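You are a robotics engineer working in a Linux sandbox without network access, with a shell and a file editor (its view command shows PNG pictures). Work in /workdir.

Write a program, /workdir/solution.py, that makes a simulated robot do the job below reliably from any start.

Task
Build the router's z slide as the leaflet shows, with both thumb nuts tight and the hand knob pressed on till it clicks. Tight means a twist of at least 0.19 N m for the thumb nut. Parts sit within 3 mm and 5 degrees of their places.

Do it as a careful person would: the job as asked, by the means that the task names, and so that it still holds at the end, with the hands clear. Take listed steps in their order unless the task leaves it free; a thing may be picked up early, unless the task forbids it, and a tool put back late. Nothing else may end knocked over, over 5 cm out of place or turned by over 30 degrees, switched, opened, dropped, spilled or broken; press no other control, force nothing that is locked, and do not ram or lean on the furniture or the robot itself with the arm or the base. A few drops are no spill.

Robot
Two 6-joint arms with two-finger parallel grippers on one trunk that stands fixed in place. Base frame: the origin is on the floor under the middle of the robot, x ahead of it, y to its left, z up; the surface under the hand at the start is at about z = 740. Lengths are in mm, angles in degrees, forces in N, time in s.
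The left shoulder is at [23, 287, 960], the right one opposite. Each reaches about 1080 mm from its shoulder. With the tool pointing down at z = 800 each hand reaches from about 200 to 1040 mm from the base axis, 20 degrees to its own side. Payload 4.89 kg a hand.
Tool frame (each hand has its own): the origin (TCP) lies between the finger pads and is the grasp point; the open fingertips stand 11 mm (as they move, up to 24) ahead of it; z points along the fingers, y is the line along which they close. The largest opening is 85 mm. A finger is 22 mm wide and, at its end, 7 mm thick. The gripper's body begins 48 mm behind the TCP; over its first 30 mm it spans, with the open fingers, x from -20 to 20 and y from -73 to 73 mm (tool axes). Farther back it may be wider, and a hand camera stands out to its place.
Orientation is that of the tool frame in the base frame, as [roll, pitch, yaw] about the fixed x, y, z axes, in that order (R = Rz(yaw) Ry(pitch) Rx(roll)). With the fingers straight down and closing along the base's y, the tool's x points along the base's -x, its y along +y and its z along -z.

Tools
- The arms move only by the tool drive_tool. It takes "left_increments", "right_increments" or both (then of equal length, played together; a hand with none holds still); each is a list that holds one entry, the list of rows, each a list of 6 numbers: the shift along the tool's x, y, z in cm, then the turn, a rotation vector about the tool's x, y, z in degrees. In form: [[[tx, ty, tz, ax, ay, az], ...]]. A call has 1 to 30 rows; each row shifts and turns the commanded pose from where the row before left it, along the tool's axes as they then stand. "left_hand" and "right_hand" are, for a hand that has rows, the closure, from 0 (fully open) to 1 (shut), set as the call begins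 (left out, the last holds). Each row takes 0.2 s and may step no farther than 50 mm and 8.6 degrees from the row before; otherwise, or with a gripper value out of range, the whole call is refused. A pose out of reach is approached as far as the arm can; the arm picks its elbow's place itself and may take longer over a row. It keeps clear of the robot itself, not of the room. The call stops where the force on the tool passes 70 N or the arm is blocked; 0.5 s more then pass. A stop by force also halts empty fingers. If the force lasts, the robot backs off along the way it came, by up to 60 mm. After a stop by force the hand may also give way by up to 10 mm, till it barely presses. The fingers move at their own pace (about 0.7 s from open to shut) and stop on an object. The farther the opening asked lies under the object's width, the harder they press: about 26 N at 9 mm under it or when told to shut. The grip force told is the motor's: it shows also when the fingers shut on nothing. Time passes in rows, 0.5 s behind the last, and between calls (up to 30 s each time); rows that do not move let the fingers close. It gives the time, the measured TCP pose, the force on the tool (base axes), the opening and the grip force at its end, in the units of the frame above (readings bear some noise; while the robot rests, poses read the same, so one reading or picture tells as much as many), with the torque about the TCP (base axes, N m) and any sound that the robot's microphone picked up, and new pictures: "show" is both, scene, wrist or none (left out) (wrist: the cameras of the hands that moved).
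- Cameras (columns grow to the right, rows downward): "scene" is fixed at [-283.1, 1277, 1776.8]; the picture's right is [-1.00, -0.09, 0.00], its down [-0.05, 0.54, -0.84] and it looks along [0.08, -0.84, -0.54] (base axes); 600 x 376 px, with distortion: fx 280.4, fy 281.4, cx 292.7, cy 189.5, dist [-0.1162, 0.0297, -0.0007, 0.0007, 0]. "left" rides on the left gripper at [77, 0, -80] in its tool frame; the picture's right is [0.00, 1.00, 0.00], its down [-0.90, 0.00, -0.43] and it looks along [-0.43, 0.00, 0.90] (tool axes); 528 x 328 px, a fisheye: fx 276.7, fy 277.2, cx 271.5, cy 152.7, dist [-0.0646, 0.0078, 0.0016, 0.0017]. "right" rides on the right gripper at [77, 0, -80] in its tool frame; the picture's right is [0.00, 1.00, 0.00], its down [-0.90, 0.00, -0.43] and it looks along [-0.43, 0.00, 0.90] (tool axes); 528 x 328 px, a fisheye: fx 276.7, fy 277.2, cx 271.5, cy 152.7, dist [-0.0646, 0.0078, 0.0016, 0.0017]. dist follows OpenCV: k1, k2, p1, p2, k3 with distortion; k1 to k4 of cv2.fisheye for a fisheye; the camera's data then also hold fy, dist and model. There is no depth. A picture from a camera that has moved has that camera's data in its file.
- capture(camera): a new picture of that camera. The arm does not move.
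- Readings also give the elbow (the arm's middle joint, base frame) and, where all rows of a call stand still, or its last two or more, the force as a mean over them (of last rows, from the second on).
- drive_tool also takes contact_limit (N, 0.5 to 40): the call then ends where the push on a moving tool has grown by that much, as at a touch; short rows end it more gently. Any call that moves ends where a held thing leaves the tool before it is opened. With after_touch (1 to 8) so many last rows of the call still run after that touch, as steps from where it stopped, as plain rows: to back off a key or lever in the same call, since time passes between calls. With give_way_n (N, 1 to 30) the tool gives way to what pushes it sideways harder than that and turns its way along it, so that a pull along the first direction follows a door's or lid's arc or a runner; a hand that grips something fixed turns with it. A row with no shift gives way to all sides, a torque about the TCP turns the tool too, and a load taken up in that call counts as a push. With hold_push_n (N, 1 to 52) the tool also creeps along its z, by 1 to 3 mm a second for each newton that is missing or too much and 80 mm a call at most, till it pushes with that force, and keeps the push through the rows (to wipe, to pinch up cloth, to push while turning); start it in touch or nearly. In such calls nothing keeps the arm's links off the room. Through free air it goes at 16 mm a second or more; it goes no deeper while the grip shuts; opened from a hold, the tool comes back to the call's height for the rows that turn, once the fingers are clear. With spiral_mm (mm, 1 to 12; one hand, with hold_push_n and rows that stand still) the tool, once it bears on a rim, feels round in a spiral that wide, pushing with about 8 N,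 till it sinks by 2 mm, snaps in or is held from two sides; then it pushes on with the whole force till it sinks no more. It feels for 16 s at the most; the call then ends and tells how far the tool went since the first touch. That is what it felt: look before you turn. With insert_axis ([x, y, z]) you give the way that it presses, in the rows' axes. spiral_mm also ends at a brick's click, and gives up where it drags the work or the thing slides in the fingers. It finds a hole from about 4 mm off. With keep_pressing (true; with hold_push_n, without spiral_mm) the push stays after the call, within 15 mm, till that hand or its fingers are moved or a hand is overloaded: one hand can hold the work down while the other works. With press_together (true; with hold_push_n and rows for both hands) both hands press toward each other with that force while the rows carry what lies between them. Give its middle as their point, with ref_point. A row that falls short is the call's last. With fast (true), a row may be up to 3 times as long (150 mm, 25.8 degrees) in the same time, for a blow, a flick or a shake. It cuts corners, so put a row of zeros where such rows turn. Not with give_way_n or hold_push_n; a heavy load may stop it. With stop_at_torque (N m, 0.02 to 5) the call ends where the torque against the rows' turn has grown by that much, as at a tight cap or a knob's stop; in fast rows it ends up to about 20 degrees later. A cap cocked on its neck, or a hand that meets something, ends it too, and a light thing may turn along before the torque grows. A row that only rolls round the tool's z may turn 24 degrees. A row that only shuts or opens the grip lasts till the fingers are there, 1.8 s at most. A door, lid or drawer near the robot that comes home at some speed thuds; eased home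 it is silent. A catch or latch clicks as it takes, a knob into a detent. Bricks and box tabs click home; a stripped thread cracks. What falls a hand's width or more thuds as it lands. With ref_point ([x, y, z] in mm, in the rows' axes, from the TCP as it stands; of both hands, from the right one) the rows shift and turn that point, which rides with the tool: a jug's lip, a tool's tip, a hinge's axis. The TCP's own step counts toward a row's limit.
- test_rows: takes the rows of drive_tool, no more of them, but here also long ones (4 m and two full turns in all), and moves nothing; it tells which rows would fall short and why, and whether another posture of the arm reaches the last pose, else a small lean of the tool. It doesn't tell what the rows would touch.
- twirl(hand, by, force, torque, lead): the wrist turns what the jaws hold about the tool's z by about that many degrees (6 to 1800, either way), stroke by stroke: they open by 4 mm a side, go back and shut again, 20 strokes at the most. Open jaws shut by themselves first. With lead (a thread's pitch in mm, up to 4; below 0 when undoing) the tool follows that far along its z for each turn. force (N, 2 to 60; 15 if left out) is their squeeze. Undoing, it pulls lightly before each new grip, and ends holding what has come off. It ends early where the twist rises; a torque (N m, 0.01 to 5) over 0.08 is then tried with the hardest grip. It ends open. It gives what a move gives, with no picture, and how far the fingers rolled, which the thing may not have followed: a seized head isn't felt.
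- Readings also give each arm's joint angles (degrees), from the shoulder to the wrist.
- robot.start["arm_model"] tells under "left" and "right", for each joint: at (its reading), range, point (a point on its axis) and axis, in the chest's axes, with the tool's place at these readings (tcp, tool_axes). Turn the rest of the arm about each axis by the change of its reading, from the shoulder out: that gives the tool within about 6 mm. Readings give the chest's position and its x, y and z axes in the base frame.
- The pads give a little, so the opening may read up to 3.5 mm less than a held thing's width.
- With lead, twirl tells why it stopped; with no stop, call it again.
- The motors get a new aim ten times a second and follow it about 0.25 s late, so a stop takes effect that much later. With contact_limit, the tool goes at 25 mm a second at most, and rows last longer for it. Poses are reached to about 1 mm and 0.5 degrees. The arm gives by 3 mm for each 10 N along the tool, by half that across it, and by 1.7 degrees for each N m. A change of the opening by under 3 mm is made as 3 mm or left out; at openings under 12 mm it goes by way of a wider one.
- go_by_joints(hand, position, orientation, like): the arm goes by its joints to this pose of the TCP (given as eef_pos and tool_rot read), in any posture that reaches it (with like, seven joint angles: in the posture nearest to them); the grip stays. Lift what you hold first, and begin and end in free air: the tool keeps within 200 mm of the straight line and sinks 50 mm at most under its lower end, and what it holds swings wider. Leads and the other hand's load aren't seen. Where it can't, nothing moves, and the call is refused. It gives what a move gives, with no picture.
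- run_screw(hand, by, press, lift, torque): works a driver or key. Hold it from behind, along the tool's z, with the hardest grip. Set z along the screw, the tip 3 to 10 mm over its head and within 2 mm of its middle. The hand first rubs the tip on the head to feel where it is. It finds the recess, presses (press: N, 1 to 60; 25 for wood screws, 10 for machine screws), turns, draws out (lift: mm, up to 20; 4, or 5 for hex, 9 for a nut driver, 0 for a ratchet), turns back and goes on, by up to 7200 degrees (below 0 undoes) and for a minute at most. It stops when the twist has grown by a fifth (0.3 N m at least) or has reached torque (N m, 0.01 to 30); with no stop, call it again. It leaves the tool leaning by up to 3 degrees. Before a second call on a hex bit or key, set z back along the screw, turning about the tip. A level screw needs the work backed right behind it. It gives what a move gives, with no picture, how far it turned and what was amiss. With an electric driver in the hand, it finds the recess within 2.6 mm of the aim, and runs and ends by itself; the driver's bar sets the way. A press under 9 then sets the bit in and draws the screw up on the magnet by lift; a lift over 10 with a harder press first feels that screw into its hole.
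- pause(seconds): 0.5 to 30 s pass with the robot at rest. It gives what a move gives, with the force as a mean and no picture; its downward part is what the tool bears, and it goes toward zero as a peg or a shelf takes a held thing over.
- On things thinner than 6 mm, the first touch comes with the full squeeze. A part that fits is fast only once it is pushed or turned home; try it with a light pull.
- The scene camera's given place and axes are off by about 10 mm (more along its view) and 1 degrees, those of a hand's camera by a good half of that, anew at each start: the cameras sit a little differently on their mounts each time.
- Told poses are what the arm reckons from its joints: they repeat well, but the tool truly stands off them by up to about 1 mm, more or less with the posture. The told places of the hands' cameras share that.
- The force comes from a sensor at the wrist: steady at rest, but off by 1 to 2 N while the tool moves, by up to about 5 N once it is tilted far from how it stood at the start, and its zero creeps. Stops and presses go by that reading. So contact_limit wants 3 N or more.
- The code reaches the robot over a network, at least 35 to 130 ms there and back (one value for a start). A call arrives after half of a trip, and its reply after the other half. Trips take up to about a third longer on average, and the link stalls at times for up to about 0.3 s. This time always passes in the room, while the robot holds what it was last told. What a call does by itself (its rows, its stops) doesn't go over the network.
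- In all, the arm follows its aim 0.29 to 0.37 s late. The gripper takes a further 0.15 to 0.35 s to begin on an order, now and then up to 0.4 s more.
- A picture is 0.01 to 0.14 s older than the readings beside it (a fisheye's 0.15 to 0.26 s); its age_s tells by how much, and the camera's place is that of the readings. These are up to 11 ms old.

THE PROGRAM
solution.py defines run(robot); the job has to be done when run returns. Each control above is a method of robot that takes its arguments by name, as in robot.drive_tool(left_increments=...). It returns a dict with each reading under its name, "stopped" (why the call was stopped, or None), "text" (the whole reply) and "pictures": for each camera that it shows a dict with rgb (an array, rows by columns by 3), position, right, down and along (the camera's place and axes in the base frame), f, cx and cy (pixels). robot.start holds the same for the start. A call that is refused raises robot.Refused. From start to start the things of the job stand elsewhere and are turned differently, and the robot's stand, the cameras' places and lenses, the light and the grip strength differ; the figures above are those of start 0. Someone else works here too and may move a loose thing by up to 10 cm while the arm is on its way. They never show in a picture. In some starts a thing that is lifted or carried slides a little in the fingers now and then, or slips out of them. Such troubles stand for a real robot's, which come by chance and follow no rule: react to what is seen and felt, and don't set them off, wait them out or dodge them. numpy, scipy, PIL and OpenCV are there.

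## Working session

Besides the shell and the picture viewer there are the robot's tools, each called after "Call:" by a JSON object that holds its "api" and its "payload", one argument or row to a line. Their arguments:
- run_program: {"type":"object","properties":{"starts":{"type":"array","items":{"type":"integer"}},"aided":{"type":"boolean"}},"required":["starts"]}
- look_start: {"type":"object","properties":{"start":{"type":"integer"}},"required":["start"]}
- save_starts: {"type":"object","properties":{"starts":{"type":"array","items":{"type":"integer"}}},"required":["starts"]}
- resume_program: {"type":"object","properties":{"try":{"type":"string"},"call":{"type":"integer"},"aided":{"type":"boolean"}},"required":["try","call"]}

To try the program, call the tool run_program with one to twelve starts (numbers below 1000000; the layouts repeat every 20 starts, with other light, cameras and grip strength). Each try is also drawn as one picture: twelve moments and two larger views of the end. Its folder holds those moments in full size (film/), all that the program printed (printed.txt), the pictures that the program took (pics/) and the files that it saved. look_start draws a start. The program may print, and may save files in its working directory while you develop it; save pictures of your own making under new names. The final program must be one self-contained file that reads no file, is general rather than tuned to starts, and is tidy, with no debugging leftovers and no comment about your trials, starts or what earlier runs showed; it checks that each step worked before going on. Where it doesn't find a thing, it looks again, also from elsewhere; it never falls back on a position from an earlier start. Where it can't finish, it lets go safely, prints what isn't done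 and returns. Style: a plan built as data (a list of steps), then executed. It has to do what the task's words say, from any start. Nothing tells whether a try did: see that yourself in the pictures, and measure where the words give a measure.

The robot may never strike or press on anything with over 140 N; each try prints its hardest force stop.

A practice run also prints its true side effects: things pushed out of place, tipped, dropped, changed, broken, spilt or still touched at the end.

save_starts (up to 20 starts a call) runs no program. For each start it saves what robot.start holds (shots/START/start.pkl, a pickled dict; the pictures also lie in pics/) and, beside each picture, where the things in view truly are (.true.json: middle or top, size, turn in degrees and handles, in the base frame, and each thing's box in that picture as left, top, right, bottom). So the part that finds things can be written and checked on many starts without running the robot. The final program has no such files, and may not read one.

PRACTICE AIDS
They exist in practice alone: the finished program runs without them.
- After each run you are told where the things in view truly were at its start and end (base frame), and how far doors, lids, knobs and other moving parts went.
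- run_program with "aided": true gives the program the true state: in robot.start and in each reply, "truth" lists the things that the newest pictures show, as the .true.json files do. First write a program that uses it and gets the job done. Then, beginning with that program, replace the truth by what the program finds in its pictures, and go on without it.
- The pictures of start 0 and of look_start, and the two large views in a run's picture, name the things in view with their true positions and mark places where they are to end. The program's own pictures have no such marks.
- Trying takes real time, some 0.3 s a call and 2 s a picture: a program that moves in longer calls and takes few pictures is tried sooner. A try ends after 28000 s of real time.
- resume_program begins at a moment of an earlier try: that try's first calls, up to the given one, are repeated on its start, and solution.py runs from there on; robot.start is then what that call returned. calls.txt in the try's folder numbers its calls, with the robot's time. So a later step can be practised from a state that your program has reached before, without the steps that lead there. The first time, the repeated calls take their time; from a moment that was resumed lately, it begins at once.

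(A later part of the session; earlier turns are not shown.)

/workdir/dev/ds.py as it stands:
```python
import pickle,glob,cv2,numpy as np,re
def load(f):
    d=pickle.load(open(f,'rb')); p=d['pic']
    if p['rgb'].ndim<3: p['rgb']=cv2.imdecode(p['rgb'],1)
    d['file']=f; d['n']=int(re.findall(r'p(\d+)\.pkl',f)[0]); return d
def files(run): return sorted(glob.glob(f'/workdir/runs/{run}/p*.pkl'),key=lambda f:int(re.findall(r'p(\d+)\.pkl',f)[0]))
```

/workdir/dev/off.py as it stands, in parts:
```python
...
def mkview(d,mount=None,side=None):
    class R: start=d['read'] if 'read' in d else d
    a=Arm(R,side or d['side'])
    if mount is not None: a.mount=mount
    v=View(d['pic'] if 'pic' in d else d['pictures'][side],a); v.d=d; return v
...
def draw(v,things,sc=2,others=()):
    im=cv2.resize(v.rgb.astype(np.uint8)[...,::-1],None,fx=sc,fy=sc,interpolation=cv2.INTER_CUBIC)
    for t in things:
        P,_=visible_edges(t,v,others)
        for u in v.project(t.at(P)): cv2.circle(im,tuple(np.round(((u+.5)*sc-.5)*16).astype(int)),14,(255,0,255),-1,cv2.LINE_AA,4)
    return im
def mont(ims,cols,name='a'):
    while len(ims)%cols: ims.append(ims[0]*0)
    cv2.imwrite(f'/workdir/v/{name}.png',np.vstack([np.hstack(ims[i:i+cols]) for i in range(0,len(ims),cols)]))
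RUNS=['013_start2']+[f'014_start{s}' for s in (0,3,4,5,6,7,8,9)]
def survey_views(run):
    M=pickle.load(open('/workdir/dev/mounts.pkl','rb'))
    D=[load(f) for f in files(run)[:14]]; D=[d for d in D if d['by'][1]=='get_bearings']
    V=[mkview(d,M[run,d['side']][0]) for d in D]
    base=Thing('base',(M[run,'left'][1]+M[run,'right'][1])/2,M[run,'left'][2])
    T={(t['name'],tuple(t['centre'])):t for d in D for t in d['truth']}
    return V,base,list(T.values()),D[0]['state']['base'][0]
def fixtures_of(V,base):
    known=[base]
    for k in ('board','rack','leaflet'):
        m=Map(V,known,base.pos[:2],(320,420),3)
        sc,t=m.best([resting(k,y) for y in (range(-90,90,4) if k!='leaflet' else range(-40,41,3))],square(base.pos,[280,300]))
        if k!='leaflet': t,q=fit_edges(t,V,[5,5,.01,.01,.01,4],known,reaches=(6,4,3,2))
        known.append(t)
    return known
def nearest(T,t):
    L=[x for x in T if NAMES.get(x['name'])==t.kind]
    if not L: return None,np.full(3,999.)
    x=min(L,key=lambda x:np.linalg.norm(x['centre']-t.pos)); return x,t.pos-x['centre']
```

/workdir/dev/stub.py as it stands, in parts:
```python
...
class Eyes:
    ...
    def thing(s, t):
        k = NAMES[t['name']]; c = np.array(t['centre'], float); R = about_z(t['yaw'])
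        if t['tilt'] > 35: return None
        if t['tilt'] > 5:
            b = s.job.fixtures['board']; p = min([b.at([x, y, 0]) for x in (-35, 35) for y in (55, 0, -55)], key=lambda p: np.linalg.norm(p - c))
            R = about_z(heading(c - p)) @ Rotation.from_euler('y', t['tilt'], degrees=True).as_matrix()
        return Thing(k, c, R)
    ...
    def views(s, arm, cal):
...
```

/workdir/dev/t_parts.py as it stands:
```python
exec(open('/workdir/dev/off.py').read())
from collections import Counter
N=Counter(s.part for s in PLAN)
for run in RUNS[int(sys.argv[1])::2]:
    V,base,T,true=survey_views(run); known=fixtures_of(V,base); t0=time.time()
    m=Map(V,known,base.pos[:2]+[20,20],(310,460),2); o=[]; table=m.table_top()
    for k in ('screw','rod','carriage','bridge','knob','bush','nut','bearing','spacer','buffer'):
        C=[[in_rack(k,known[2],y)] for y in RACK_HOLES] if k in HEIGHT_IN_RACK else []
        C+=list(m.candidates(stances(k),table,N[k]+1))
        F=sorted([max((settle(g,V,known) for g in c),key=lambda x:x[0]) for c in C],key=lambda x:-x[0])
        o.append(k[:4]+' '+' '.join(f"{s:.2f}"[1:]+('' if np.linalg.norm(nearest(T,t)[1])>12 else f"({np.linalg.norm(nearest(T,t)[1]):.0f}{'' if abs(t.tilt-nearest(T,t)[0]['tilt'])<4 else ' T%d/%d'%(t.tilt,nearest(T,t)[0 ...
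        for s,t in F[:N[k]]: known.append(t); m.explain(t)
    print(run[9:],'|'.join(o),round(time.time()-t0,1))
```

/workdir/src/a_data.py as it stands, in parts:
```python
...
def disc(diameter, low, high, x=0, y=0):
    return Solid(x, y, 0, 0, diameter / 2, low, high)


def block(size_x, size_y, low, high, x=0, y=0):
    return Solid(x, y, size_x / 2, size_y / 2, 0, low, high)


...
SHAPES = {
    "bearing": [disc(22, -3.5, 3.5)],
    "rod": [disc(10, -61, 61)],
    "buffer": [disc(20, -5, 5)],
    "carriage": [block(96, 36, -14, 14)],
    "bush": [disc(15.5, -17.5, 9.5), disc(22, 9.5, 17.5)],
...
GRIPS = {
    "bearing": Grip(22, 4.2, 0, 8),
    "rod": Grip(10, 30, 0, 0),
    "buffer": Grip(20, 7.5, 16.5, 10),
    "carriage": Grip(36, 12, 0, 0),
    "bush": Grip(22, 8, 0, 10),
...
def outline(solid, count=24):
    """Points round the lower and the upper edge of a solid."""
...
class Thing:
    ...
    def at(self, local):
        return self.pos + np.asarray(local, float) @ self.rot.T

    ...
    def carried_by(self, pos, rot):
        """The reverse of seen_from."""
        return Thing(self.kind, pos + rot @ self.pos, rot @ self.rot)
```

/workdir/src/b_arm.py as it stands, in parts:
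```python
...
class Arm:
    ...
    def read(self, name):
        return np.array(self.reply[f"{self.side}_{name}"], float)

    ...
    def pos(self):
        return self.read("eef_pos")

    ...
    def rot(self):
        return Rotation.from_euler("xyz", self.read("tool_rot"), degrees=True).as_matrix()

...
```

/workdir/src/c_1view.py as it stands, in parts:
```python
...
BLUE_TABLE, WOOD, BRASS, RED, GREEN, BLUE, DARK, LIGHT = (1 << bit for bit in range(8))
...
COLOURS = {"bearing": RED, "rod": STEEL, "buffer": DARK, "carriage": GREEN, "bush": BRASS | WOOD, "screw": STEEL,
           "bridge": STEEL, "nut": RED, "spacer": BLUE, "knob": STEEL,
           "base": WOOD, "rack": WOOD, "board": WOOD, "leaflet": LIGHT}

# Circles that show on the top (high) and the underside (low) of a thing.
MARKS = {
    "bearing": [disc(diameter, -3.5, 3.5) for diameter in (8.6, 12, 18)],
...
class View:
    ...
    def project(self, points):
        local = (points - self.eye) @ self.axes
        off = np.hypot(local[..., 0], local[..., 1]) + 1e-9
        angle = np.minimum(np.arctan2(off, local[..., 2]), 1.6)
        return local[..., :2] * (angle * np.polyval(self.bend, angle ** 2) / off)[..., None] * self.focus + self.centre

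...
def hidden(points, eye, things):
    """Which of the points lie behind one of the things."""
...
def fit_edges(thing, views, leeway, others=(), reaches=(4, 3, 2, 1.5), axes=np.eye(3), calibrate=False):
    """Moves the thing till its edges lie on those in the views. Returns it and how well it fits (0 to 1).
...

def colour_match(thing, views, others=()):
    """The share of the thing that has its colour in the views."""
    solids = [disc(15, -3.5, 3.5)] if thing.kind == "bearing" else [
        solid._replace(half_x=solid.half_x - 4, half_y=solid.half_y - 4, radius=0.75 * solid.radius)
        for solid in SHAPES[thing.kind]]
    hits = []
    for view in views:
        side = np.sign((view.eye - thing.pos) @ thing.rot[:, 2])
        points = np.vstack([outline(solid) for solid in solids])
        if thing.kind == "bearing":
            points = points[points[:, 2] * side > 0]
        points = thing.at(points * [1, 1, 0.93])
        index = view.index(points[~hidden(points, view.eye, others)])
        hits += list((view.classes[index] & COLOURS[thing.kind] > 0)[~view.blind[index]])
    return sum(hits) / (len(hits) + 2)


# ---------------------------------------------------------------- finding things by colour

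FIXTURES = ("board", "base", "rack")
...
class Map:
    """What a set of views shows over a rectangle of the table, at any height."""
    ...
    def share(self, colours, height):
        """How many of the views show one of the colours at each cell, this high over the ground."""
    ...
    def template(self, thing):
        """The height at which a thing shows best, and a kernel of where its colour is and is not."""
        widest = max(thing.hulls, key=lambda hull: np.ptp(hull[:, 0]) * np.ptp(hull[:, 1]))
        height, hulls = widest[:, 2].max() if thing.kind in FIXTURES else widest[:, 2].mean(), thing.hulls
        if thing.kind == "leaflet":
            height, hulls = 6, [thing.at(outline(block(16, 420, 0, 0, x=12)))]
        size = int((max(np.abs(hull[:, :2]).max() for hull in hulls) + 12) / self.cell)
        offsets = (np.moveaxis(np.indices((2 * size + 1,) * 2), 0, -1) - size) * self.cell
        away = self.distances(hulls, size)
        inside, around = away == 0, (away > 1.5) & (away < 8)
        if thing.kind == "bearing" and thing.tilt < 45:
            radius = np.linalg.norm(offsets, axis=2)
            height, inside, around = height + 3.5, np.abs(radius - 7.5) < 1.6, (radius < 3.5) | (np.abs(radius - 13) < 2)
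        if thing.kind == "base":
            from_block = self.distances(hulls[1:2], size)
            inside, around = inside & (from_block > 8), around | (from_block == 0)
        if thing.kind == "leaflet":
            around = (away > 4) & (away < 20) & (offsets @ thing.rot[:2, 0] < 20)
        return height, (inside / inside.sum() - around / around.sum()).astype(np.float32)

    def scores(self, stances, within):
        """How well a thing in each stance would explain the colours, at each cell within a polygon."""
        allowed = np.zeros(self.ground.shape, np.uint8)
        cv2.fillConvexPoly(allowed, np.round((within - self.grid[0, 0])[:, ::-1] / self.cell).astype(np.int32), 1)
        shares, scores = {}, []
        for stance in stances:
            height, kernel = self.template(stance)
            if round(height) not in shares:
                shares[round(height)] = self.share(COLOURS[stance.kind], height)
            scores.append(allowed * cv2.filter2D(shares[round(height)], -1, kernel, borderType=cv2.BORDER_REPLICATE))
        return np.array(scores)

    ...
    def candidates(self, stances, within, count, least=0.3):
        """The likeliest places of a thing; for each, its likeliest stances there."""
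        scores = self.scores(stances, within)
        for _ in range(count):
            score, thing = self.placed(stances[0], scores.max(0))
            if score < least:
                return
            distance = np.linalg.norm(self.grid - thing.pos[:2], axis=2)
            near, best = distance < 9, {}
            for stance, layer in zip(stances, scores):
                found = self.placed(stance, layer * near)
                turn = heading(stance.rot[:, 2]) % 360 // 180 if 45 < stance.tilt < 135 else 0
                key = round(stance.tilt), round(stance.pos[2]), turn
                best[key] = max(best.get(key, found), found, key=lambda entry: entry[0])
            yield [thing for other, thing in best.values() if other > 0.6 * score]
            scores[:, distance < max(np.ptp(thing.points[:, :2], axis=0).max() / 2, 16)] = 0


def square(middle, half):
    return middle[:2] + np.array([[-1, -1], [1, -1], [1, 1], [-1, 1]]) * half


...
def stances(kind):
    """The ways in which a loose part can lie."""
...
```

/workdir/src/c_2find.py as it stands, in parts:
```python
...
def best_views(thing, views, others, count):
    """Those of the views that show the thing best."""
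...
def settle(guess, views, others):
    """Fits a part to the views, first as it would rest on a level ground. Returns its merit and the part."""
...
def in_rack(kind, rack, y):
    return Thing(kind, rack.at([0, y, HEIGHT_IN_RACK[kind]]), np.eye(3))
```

```bash
cd /workdir && python3 - <<'E'
s=open('src/c_1view.py').read()
s=s.replace('''        """The height at which a thing shows best, and a kernel of where its colour is and is not."""
        widest = max(thing.hulls, key=lambda hull: np.ptp(hull[:, 0]) * np.ptp(hull[:, 1]))
        height, hulls = widest[:, 2].max() if thing.kind in FIXTURES else widest[:, 2].mean(), thing.hulls
        if thing.kind == "leaflet":
            height, hulls = 6, [thing.at(outline(block(16, 420, 0, 0, x=12)))]
''','''        """The heights at which a thing is widest, and a kernel of where its colour is and is not."""
        hulls = thing.hulls
        levels = max(hulls, key=lambda hull: np.ptp(hull[:, 0]) * np.ptp(hull[:, 1]))[:, 2]
        heights = (levels.min(), levels.max()) if thing.tilt % 180 < 1 else (levels.mean(),)
        if thing.kind in FIXTURES:
            heights = heights[1:]
        if thing.kind == "leaflet":
            heights, hulls = (6,), [thing.at(outline(block(16, 420, 0, 0, x=12)))]
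''').replace('''            height, inside, around = height + 3.5, np.abs(radius - 7.5) < 1.6, (radius < 3.5) | (np.abs(radius - 13) < 2)
''','''            heights, inside, around = heights[1:], np.abs(radius - 7.5) < 1.6, (radius < 3.5) | (np.abs(radius - 13) < 2)
''').replace("        return height, (inside","        return heights, (inside").replace('''            height, kernel = self.template(stance)
            if round(height) not in shares:
                shares[round(height)] = self.share(COLOURS[stance.kind], height)
            scores.append(allowed * cv2.filter2D(shares[round(height)], -1, kernel, borderType=cv2.BORDER_REPLICATE))
''','''            heights, kernel = self.template(stance)
            key = tuple(np.round(heights))
            if key not in shares:
                shares[key] = np.min([self.share(COLOURS[stance.kind], height) for height in key], 0)
            scores.append(allowed * cv2.filter2D(shares[key], -1, kernel, borderType=cv2.BORDER_REPLICATE))
''')
open('src/c_1view.py','w').write(s)
E
cat > dev/t_v.py <<'E'
exec(open('/workdir/dev/off.py').read())
def crop(v,t,sc=4,h=45,others=(),hx=None):
    hx=hx or h
    u=v.project(t.pos).astype(int); im=draw(v,[t],sc,others); im=np.pad(im,((400,400),(400,400),(0,0)))
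    return im[(u[1]-h)*sc+400:(u[1]+h)*sc+400,(u[0]-hx)*sc+400:(u[0]+hx)*sc+400][::-1,::-1]
E
cat > /tmp/a.py <<'E'
exec(open('/workdir/dev/t_v.py').read())
V,base,T,true=survey_views('014_start4'); known=fixtures_of(V,base)
g=in_rack('screw',known[2],0); s,t=settle(g,V,known); W=best_views(g,V,known,4); print(s,t.pos-g.pos,t.tilt,colour_match(t,W,known))
ims=[crop(v,t,4,60,known,45) for v in W]
mont(ims,4)
E
python3 /tmp/a.py; export OMP_NUM_THREADS=1 OPENBLAS_NUM_THREADS=1; (python3 dev/t_parts.py 0 & python3 dev/t_parts.py 1; wait) | cut -d'|' -f1,3-
```

```text
0.10511376805668408 [-0.74 -0.58 -0.06] 0.0 0.18222222222222223
0 scre .45 .33|carr .63(2) .14|brid .61(1) .14|knob .64(2) .08|bush .61(2) .57(2) .32|nut .75(1) .68(1) .29|bear .58(1) .56(1 T0/19)|spac .54(1)|buff .62(2) .23(5 T89/0) .10 9.9
4 scre .30 .26|carr .72(0) .10|brid .59(0) .07|knob .62(1) .25|bush .71(1) .67(1) .27|nut .79(1) .76(1) .20|bear .58(1) .56(1 T19/24)|spac .73(1)|buff .67(1) .52(1) .07 9.1
6 scre .35 .19|carr .57(1) .21|brid .72(2) .13|knob .64(2) .27|bush .72(1) .59(2) .33|nut .81(1) .73(1) .23|bear .68(1) .60(7 T9/0)|spac .62(1)|buff .68(3) .65(2) .11 9.5
8 scre .27 .25|carr .74(1)|brid .69(2) .27|knob .65(2) .07|bush .72(1) .64(3) .34|nut .88(2) .77(2) .25|bear .69(1) .61(2)|spac .79(2)|buff .78(1) .65(1) .13 9.6
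2 scre .32 .31|carr .66(1)|brid .61(1)|knob .67(1) .13|bush .73(1) .61(1) .32|nut .81(1) .60(1) .23|bear .65(1) .50(3 T0/15)|spac .60(1)|buff .54(1) .53(1) .14 10.0
3 scre .40 .31|carr .73(1) .09|brid .69(1) .23|knob .72(1) .11|bush .67(1) .61(2) .29|nut .85(1) .84(1) .22|bear .61(1) .55(2)|spac .74(1)|buff .63(1) .63(1) .07 8.7
5 scre .31 .25|carr .72(2) .15|brid .72(1) .24|knob .66(2) .13|bush .64(2) .56(2) .24|nut .79(2) .70(2) .18|bear .63(1) .44(1)|spac .65(1)|buff .59(1) .54(1) .10 8.8
7 scre .28 .23|carr .49(2)|brid .53(1) .06|knob .64(1) .19|bush .60(1) .44(1) .30|nut .69(1) .63(2) .22|bear .56(1) .41(2 T0/19)|spac .42(3)|buff .65(1) .60(1) .09 9.5
9 scre .32 .28|carr .81(2) .18|brid .79(1) .10|knob .69(1) .13|bush .71(1) .68(1) .22|nut .83(1) .79(1) .26|bear .63(1) .47(1 T14/26)|spac .83(1)|buff .73(0) .72(1) .34 10.1
```

View /workdir/v/a.png

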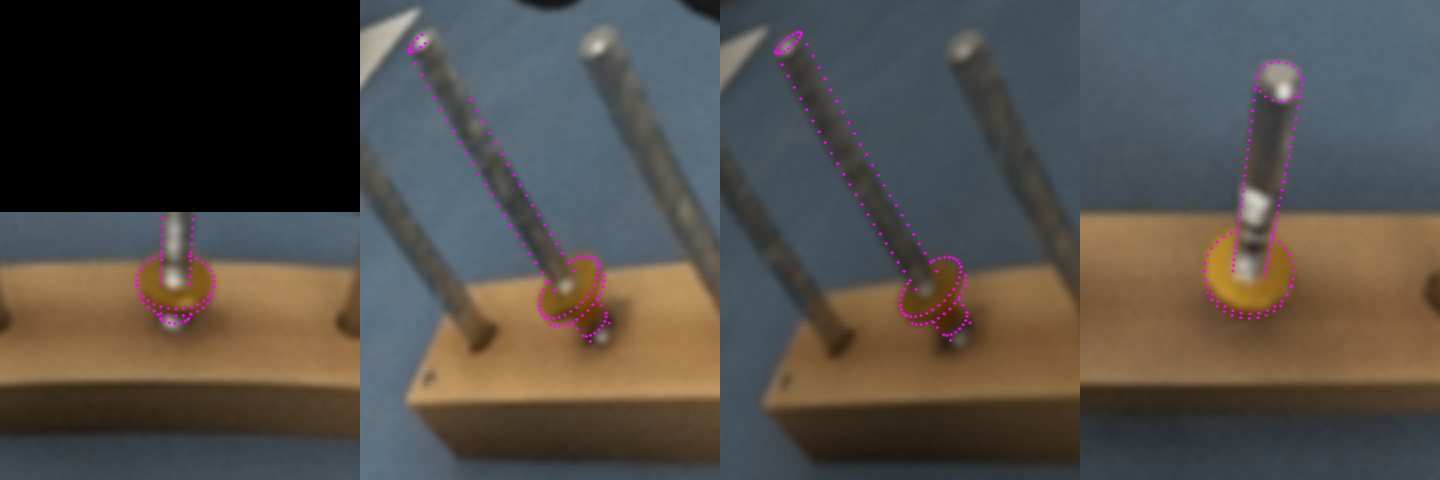

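```bash
cd /workdir && python3 - <<'E'
s=open('src/c_1view.py').read()
a=s.index('def colour_match'); b=s.index('# ---------------------------------------------------------------- finding things by colour')
s=s[:a]+'''def colour_match(thing, views, others=()):
    """The share of the thing that has its colour in the views."""
    colours, solids = TELLTALES.get(thing.kind, (COLOURS[thing.kind], SHAPES[thing.kind]))
    points = np.vstack([outline(solid._replace(half_x=solid.half_x - 4, half_y=solid.half_y - 4,
                                               radius=0.75 * solid.radius)) for solid in solids]) * [1, 1, 0.95]
    hits = []
    for view in views:
        facing = points[:, 2] * ((view.eye - thing.pos) @ thing.rot[:, 2]) > 0
        spots = thing.at(points[facing] if thing.kind == "bearing" else points)
        index = view.index(spots[~hidden(spots, view.eye, others)])
        hits += list((view.classes[index] & colours > 0)[~view.blind[index]])
    return sum(hits) / (len(hits) + 2)


'''+s[b:]
s=s.replace('''
# Circles that show''','''
# Where only a piece of a thing has the colour that gives it away.
TELLTALES = {"bearing": (RED, [disc(20, -3.5, 3.5)]), "screw": (BRASS, SHAPES["screw"][2:])}

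# Circles that show''').replace("if other > 0.6 * score]","if other > 0.4 * score]")
open('src/c_1view.py','w').write(s)
E
cat >> dev/off.py <<'E'
def pairs(run):
    M=pickle.load(open('/workdir/dev/mounts.pkl','rb')); D=[load(f) for f in files(run)]
    for a,b in zip(D,D[1:]):
        if a['by'][0]=='find' and b['by'][0]=='take':
            yield [mkview(d,M[run,d['side']][0]) for d in (a,b)],a,b
def things_of(d): return [Thing(*t) for t in d['state']['things']]
E
cat > dev/t_close.py <<'E'
exec(open('/workdir/dev/t_v.py').read())
ims=[]
for run in RUNS[int(sys.argv[1])::2]:
    V,base,T,true=survey_views(run); fx=fixtures_of(V,base); o=[]; t0=time.time()
    for W,a,b in pairs(run):
        P=[t for t in things_of(b) if t.kind in GRIPS]
        tcp=W[1].tool[0]+W[1].tool[1][:,2]*60
        part=min([p for p in P if not p.fitted],key=lambda p:np.linalg.norm((p.pos-tcp)[:2])); known=fx+[p for p in P if p is not part]
        k=part.kind
        if k in HEIGHT_IN_RACK: C=[min([in_rack(k,fx[2],y) for y in RACK_HOLES],key=lambda t:np.linalg.norm(t.pos-part.pos))]
        else:
            h=np.ptp(part.points[:,:2],axis=0).max()/2+35
            m=Map(W,known,part.pos[:2],(h,h),1); C=sum(m.candidates(stances(k),square(part.pos,15),1),[])
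        F=sorted([settle(g,W,known) for g in C],key=lambda x:-x[0])
        if not F: o.append(k+' NONE'); continue
        s,t=F[0]; x,d=nearest(b['truth']+a['truth'],t)
        other=[q for q,u in F if abs(u.tilt-t.tilt)>45]
        o.append(f"{k[:3]} {s:.2f}"+(f"/{other[0]:.2f}" if other else '')+f" {np.abs(d).max():.1f}"+(f" T{t.tilt:.0f}/{x['tilt']}" if abs(t.tilt-x['tilt'])>2.5 or x['tilt']>5 else ''))
    print(run[9:],'|'.join(o).replace(' 0.',' .').replace('/0.','/.'),round(time.time()-t0,1))
E
export OMP_NUM_THREADS=1 OPENBLAS_NUM_THREADS=1; (python3 dev/t_close.py 0 & python3 dev/t_close.py 1; wait)
```

```text
0 bea .75 .9|bea .81 1.1|rod .73 1.5|rod .73 1.2|rod .66 1.7|buf .75/.23 1.4|buf .61/.26 1.0|car .61 1.8|bus .77/.18 1.2|bus .21/.19 14.2 T83/0|scr .55 1.7|bri .75 1.2|bea .73/.27 1.0 T18/19|bea .76 .7|bea .72 1.0|bea .76 1.2|nut .78/.47 1.0|nut .74/.48 .8|spa .71/.35 1.2 5.1
4 bea .62/.20 .8 T22/24|bea .79 .6|rod .76 1.8|rod .68 2.2|buf .70/.21 1.3|buf .65/.18 .6|car .61 .9|bus .76/.22 .9|bus .72/.20 .5|scr .52 1.1|bri .70 .4|bea .79 .6|nut .16/.08 .7|nut .77/.45 1.4|nut .76/.41 .5|spa .73/.27 .9|kno .63/.34 1.6 4.1
6 bea .75/.21 .2|rod .70 2.0|rod .69 1.7|buf .76/.26 2.3|buf .70/.30 2.0|car .66 1.8|bus .73/.21 .4|bus .71/.23 .8|scr .55 1.6|bri .78 1.6|bea .79/.19 1.0 T3/0|nut .80/.48 .5|nut .77/.43 .5|spa .73/.34 .6|kno .58/.31 2.3 3.1
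8 bea .79/.31 1.1 T5/0|bea .75/.26 1.8 T4/0|bea .80/.21 1.4 T4/0|bea .74/.23 3.0 T5/0|bea .78/.21 1.1 T4/0 1.6
2 bea .74 1.3 T3/0|rod .74 .9|rod .67 2.2|buf .69/.29 .6|buf .81/.39 .0|car .67 .7|bus .66/.18 .6|bus .76/.22 .7|scr .58 .9|bri .79 1.2|bea .70/.15 .5 T12/15|bea .74 .5|bea .77 .9 T5/0|nut .82/.45 .9|nut .82/.45 .8|nut .82/.45 .9|nut .83/.46 .9|nut .80/.46 1.0|nut .83/.43 .8|nut .77/.41 1.0|nut .76/.41 .8 6.4
3 bea .63/.17 1.4 T19/24|bea .73/.15 1.1|rod .67 1.9|rod .73 1.7|buf .69/.25 1.4|buf .69/.20 1.8 1.2
5 bea .80/.23 .9 T5/0|rod .62 1.3|rod .64 2.0|rod .69 1.6|buf .77/.37 .1|buf .72/.25 .2|car .64 1.5|bus .72/.18 .5 1.4
7 bea .80 .7|rod .68 1.9|rod .60 1.8|buf .69/.25 1.0|buf .70/.19 .0|car .52 2.1|bus .63/.21 1.6|bus .63/.22 1.7|scr .51 1.9|bri .59 2.2|bea .70/.24 .8 T16/19|bea .82 .9|nut .71/.39 1.4|nut .81/.46 1.0|spa .76/.36 1.1|kno .61/.36 .7 3.4
9 bea .78/.29 2.1 T5/0|rod .72 1.3|rod .65 1.2|buf .76/.35 1.1|buf .65/.28 .1|car .62 1.2|bus .78/.21 .5|bus .72/.16 .7|scr .45 1.1|bri .81 1.4|bea .46/.17 4.9 T15/26|bea .75 .5|nut .78/.42 .4 3.0
```

```bash
cd /workdir && cat > /tmp/a.py <<'E'
exec(open('/workdir/dev/t_v.py').read())
ims=[]
for run,idx in (('014_start0',9),('014_start9',10),('014_start3',0),('014_start8',3)):
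    V,base,T,true=survey_views(run); fx=fixtures_of(V,base)
    W,a,b=list(pairs(run))[idx]
    P=[t for t in things_of(b) if t.kind in GRIPS]
    tcp=W[1].tool[0]+W[1].tool[1][:,2]*60
    part=min([p for p in P if not p.fitted],key=lambda p:np.linalg.norm((p.pos-tcp)[:2])); known=fx+[p for p in P if p is not part]; k=part.kind
    h=np.ptp(part.points[:,:2],axis=0).max()/2+35
    m=Map(W,known,part.pos[:2],(h,h),1); C=sum(m.candidates(stances(k),square(part.pos,15),1),[])
    F=sorted([settle(g,W,known) for g in C],key=lambda x:-x[0]); t=F[0][1]
    print([(round(s,2),(u.pos-part.pos).round(1).tolist(),round(u.tilt)) for s,u in F],part.pos,[(c.pos-part.pos).round().tolist() for c in C])
    ims+=[crop(v,t,4,48,known) for v in W]
mont(ims,4)
E
python3 /tmp/a.py
```

```text
[(np.float64(0.21), [14.2, -3.9, -7.2], 83), (np.float64(0.19), [4.6, -1.6, 0.5], 180), (np.float64(0.18), [15.7, -1.5, -7.2], 83)] [ 991. -247.  757.] [[7.0, -2.0, 0.0], [14.0, -2.0, -7.0], [15.0, -2.0, -7.0]]
[(np.float64(0.46), [0.7, -1.2, -4.9], 15), (np.float64(0.41), [-1.3, 0.1, 3.5], 0), (np.float64(0.38), [-1.1, 0.4, -0.6], 0), (np.float64(0.17), [-3.8, -0.6, 3.0], 90)] [732. -76. 756.] [[0.0, -2.0, -4.0], [-1.0, -1.0, -0.0], [-2.0, -1.0, 4.0], [-3.0, 0.0, 3.0]]
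[(np.float64(0.63), [1.2, -1.4, 0.5], 19), (np.float64(0.44), [0.4, -1.4, 4.5], 0), (np.float64(0.39), [2.0, -1.7, -3.4], 0), (np.float64(0.17), [-1.7, -1.3, 4.0], 90)] [ 785. -126.  755.] [[2.0, -3.0, -3.0], [1.0, -3.0, 1.0], [0.0, -2.0, 5.0], [-1.0, -1.0, 4.0]]
[(np.float64(0.74), [0.2, 1.1, -3.0], 5), (np.float64(0.74), [0.1, 1.2, -2.8], 4), (np.float64(0.53), [0.4, 0.9, -5.9], 6), (np.float64(0.23), [-3.9, -0.4, -1.1], 93)] [ 790. -160.  760.] [[2.0, 1.0, -8.0], [0.0, 1.0, -4.0], [-1.0, 1.0, -0.0], [-3.0, -3.0, -1.0]]
```

View /workdir/v/a.png

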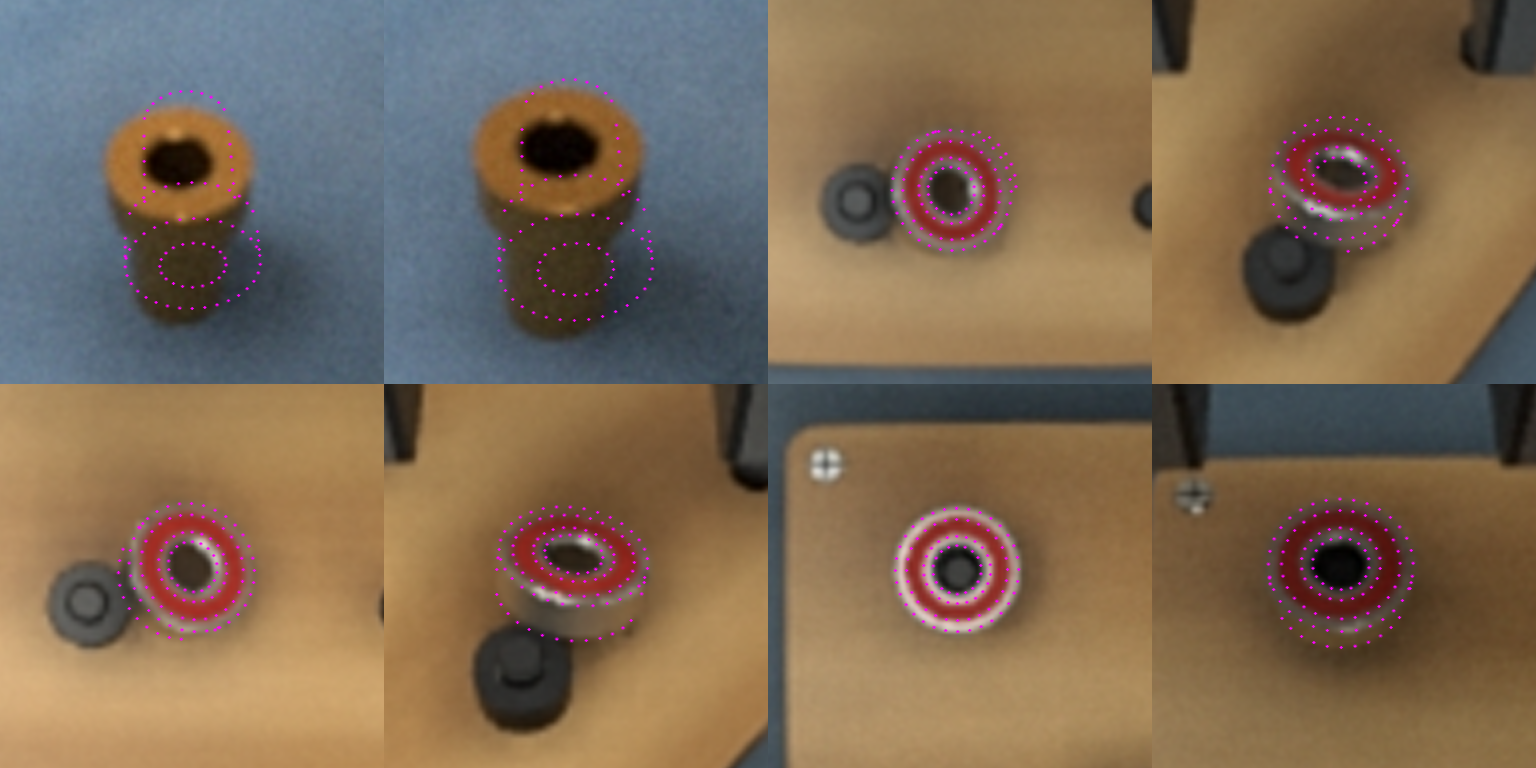

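```bash
cd /workdir && cat > dev/t_held.py <<'E'
exec(open('/workdir/dev/t_v.py').read())
M=pickle.load(open('/workdir/dev/mounts.pkl','rb')); ims=[]
for run in RUNS:
    o=[]
    for d in map(load,files(run)):
        if d['by'][0]!='fit': continue
        v=mkview(d,M[run,d['side']][0]); pos,rot=v.tool
        held=Thing(*d['state']['held']); g=held.carried_by(pos,rot)
        F=[]
        for dx,dz in [(0,0),(3,0),(-3,0),(6,0),(-6,0),(0,4),(0,-4),(0,8)]:
            g2=Thing(g.kind,g.pos+rot@[dx,0,dz],g.rot)
            t,q=fit_edges(g2,[v],[1.5,.5,1.5,0,1,0],(),(5,4,3,2,1.5),axes=rot); F.append((q,t))
        q,t=max(F,key=lambda x:x[0]); x,dd=nearest(d['truth'],t)
        sl=(t.pos-g.pos)@rot; tr=(t.pos-dd-g.pos)@rot
        o.append(f"{g.kind[:3]} {F[0][0]:.2f} {q:.2f} c{colour_match(t,[v]):.1f} {sl[0]:.1f},{sl[2]:.1f}"+(f" TRUE {tr[0]:.0f},{tr[2]:.0f}" if 99>np.abs(tr).max()>2 else ''))
        if run=='014_start7': ims.append(crop(v,t,2,75,(),95))
    print(run[9:],'|'.join(o).replace(' 0.',' .'))
mont(ims,4)
E
python3 dev/t_held.py
```

```text
2 bea .71 .71 c0.9 .1,-0.5|rod .77 .77 c1.0 -0.3,0.5|rod .43 .46 c0.8 -6.9,-0.3|buf .47 .52 c0.9 -1.8,1.4|buf .38 .42 c0.9 -1.9,1.4|car .73 .73 c1.0 -1.0,1.8|bus .69 .69 c0.9 -0.7,0.1|bus .64 .64 c0.9 -1.6,1.0|scr .72 .72 c0.8 .1,2.9|bri .73 .74 c1.0 -0.7,0.3|bea .69 .69 c0.9 .6,-0.2
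0 bea .59 .59 c0.9 .8,-0.8|rod .66 .71 c1.0 -3.0,-0.2|rod .42 .52 c1.0 -3.5,-0.2|buf .54 .58 c0.9 -2.4,0.6|buf .26 .44 c1.0 -5.5,0.4 TRUE -5,2|car .40 .75 c1.0 .7,5.0 TRUE -0,4|bus .60 .66 c1.0 -1.5,1.7|bus .66 .66 c1.0 .6,-0.6|scr .69 .69 c0.8 .0,0.6|bri .65 .65 c1.0 1.5,0.3|bea .67 .67 c0.9 .7,0.1|nut .55 .55 c1.0 -0.9,1.2|nut .63 .67 c1.0 -2.2,1.4|spa .43 .50 c0.9 .9,-3.5
3 bea .62 .64 c0.9 -1.9,0.2|rod .57 .68 c1.0 -3.0,-0.3|rod .40 .42 c1.0 -3.8,-0.4|buf .45 .48 c0.8 -2.8,0.3
4 bea .51 .51 c0.9 .0,-0.5|rod .71 .71 c1.0 -0.2,0.4|rod .53 .54 c0.9 1.4,-0.8|buf .34 .36 c0.9 -1.8,1.0|buf .28 .29 c0.7 -0.7,-4.9|car .55 .58 c1.0 -0.9,2.3|bus .64 .64 c1.0 -1.0,0.2|bus .60 .65 c0.9 -2.0,1.2|scr .64 .64 c0.8 -1.1,0.2|bri .58 .61 c1.0 .1,-0.9|bea .48 .48 c0.9 -0.2,-0.3|nut .58 .68 c1.0 -2.7,1.5|nut .57 .73 c1.0 -2.2,3.0|spa .44 .45 c1.0 -1.8,1.1|kno .45 .46 c1.0 -2.4,0.5
5 bea .62 .62 c0.9 .0,-0.2|rod .59 .61 c0.9 5.1,0.3|rod .47 .47 c0.9 -0.6,-0.3|buf .52 .55 c0.9 -1.7,1.2|buf .46 .49 c0.8 -2.2,1.0|car .68 .70 c1.0 -1.9,1.1
6 bea .57 .57 c0.9 .0,-0.6|rod .75 .78 c0.8 -0.7,3.9|rod .54 .57 c1.0 -0.9,3.4|buf .43 .46 c0.9 -0.8,3.3|buf .42 .46 c0.9 -1.7,2.9|car .78 .78 c1.0 1.1,1.4|bus .70 .70 c1.0 -1.3,1.3|bus .67 .67 c0.9 -1.1,-0.1|scr .64 .64 c0.8 .1,0.4|bri .60 .65 c1.0 1.5,1.2|bea .54 .54 c0.9 -1.6,0.7|nut .67 .72 c1.0 -1.5,2.6|nut .67 .71 c1.0 -1.9,1.7|spa .43 .47 c1.0 -1.9,1.3|kno .32 .32 c1.0 -1.7,1.4
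7 bea .37 .60 c0.9 2.1,-0.8|rod .58 .61 c1.0 4.6,-1.0|rod .37 .41 c1.0 -1.0,3.1|buf .49 .51 c0.9 -1.3,3.1|buf .43 .50 c0.9 -1.5,2.9|car .61 .61 c1.0 .2,1.7|bus .57 .59 c1.0 -2.7,0.6|bus .59 .59 c1.0 -0.0,0.8|scr .54 .54 c0.8 -0.9,0.4|bri .61 .61 c1.0 1.9,-0.5|bea .71 .71 c0.9 -0.6,-1.2 TRUE -2,1|nut .28 .30 c1.0 -1.6,2.8|nut .53 .61 c1.0 -0.9,3.0|spa .55 .55 c1.0 .1,0.2|kno .46 .46 c1.0 -0.2,0.4
8 
9 bea .55 .55 c0.9 .1,0.4|rod .77 .77 c1.0 .1,0.6|rod .55 .55 c0.9 .1,1.0|buf .42 .42 c0.8 -0.7,-0.6|buf .56 .56 c0.9 -0.1,0.6|car .72 .73 c1.0 -1.4,1.6|bus .71 .71 c1.0 -0.4,-0.2|bus .67 .67 c1.0 -0.6,-0.3|scr .73 .73 c0.8 -0.1,0.5|bri .73 .73 c1.0 -1.5,-0.3|bea .57 .57 c0.9 .3,0.2|nut .57 .67 c1.0 -1.9,2.0
```

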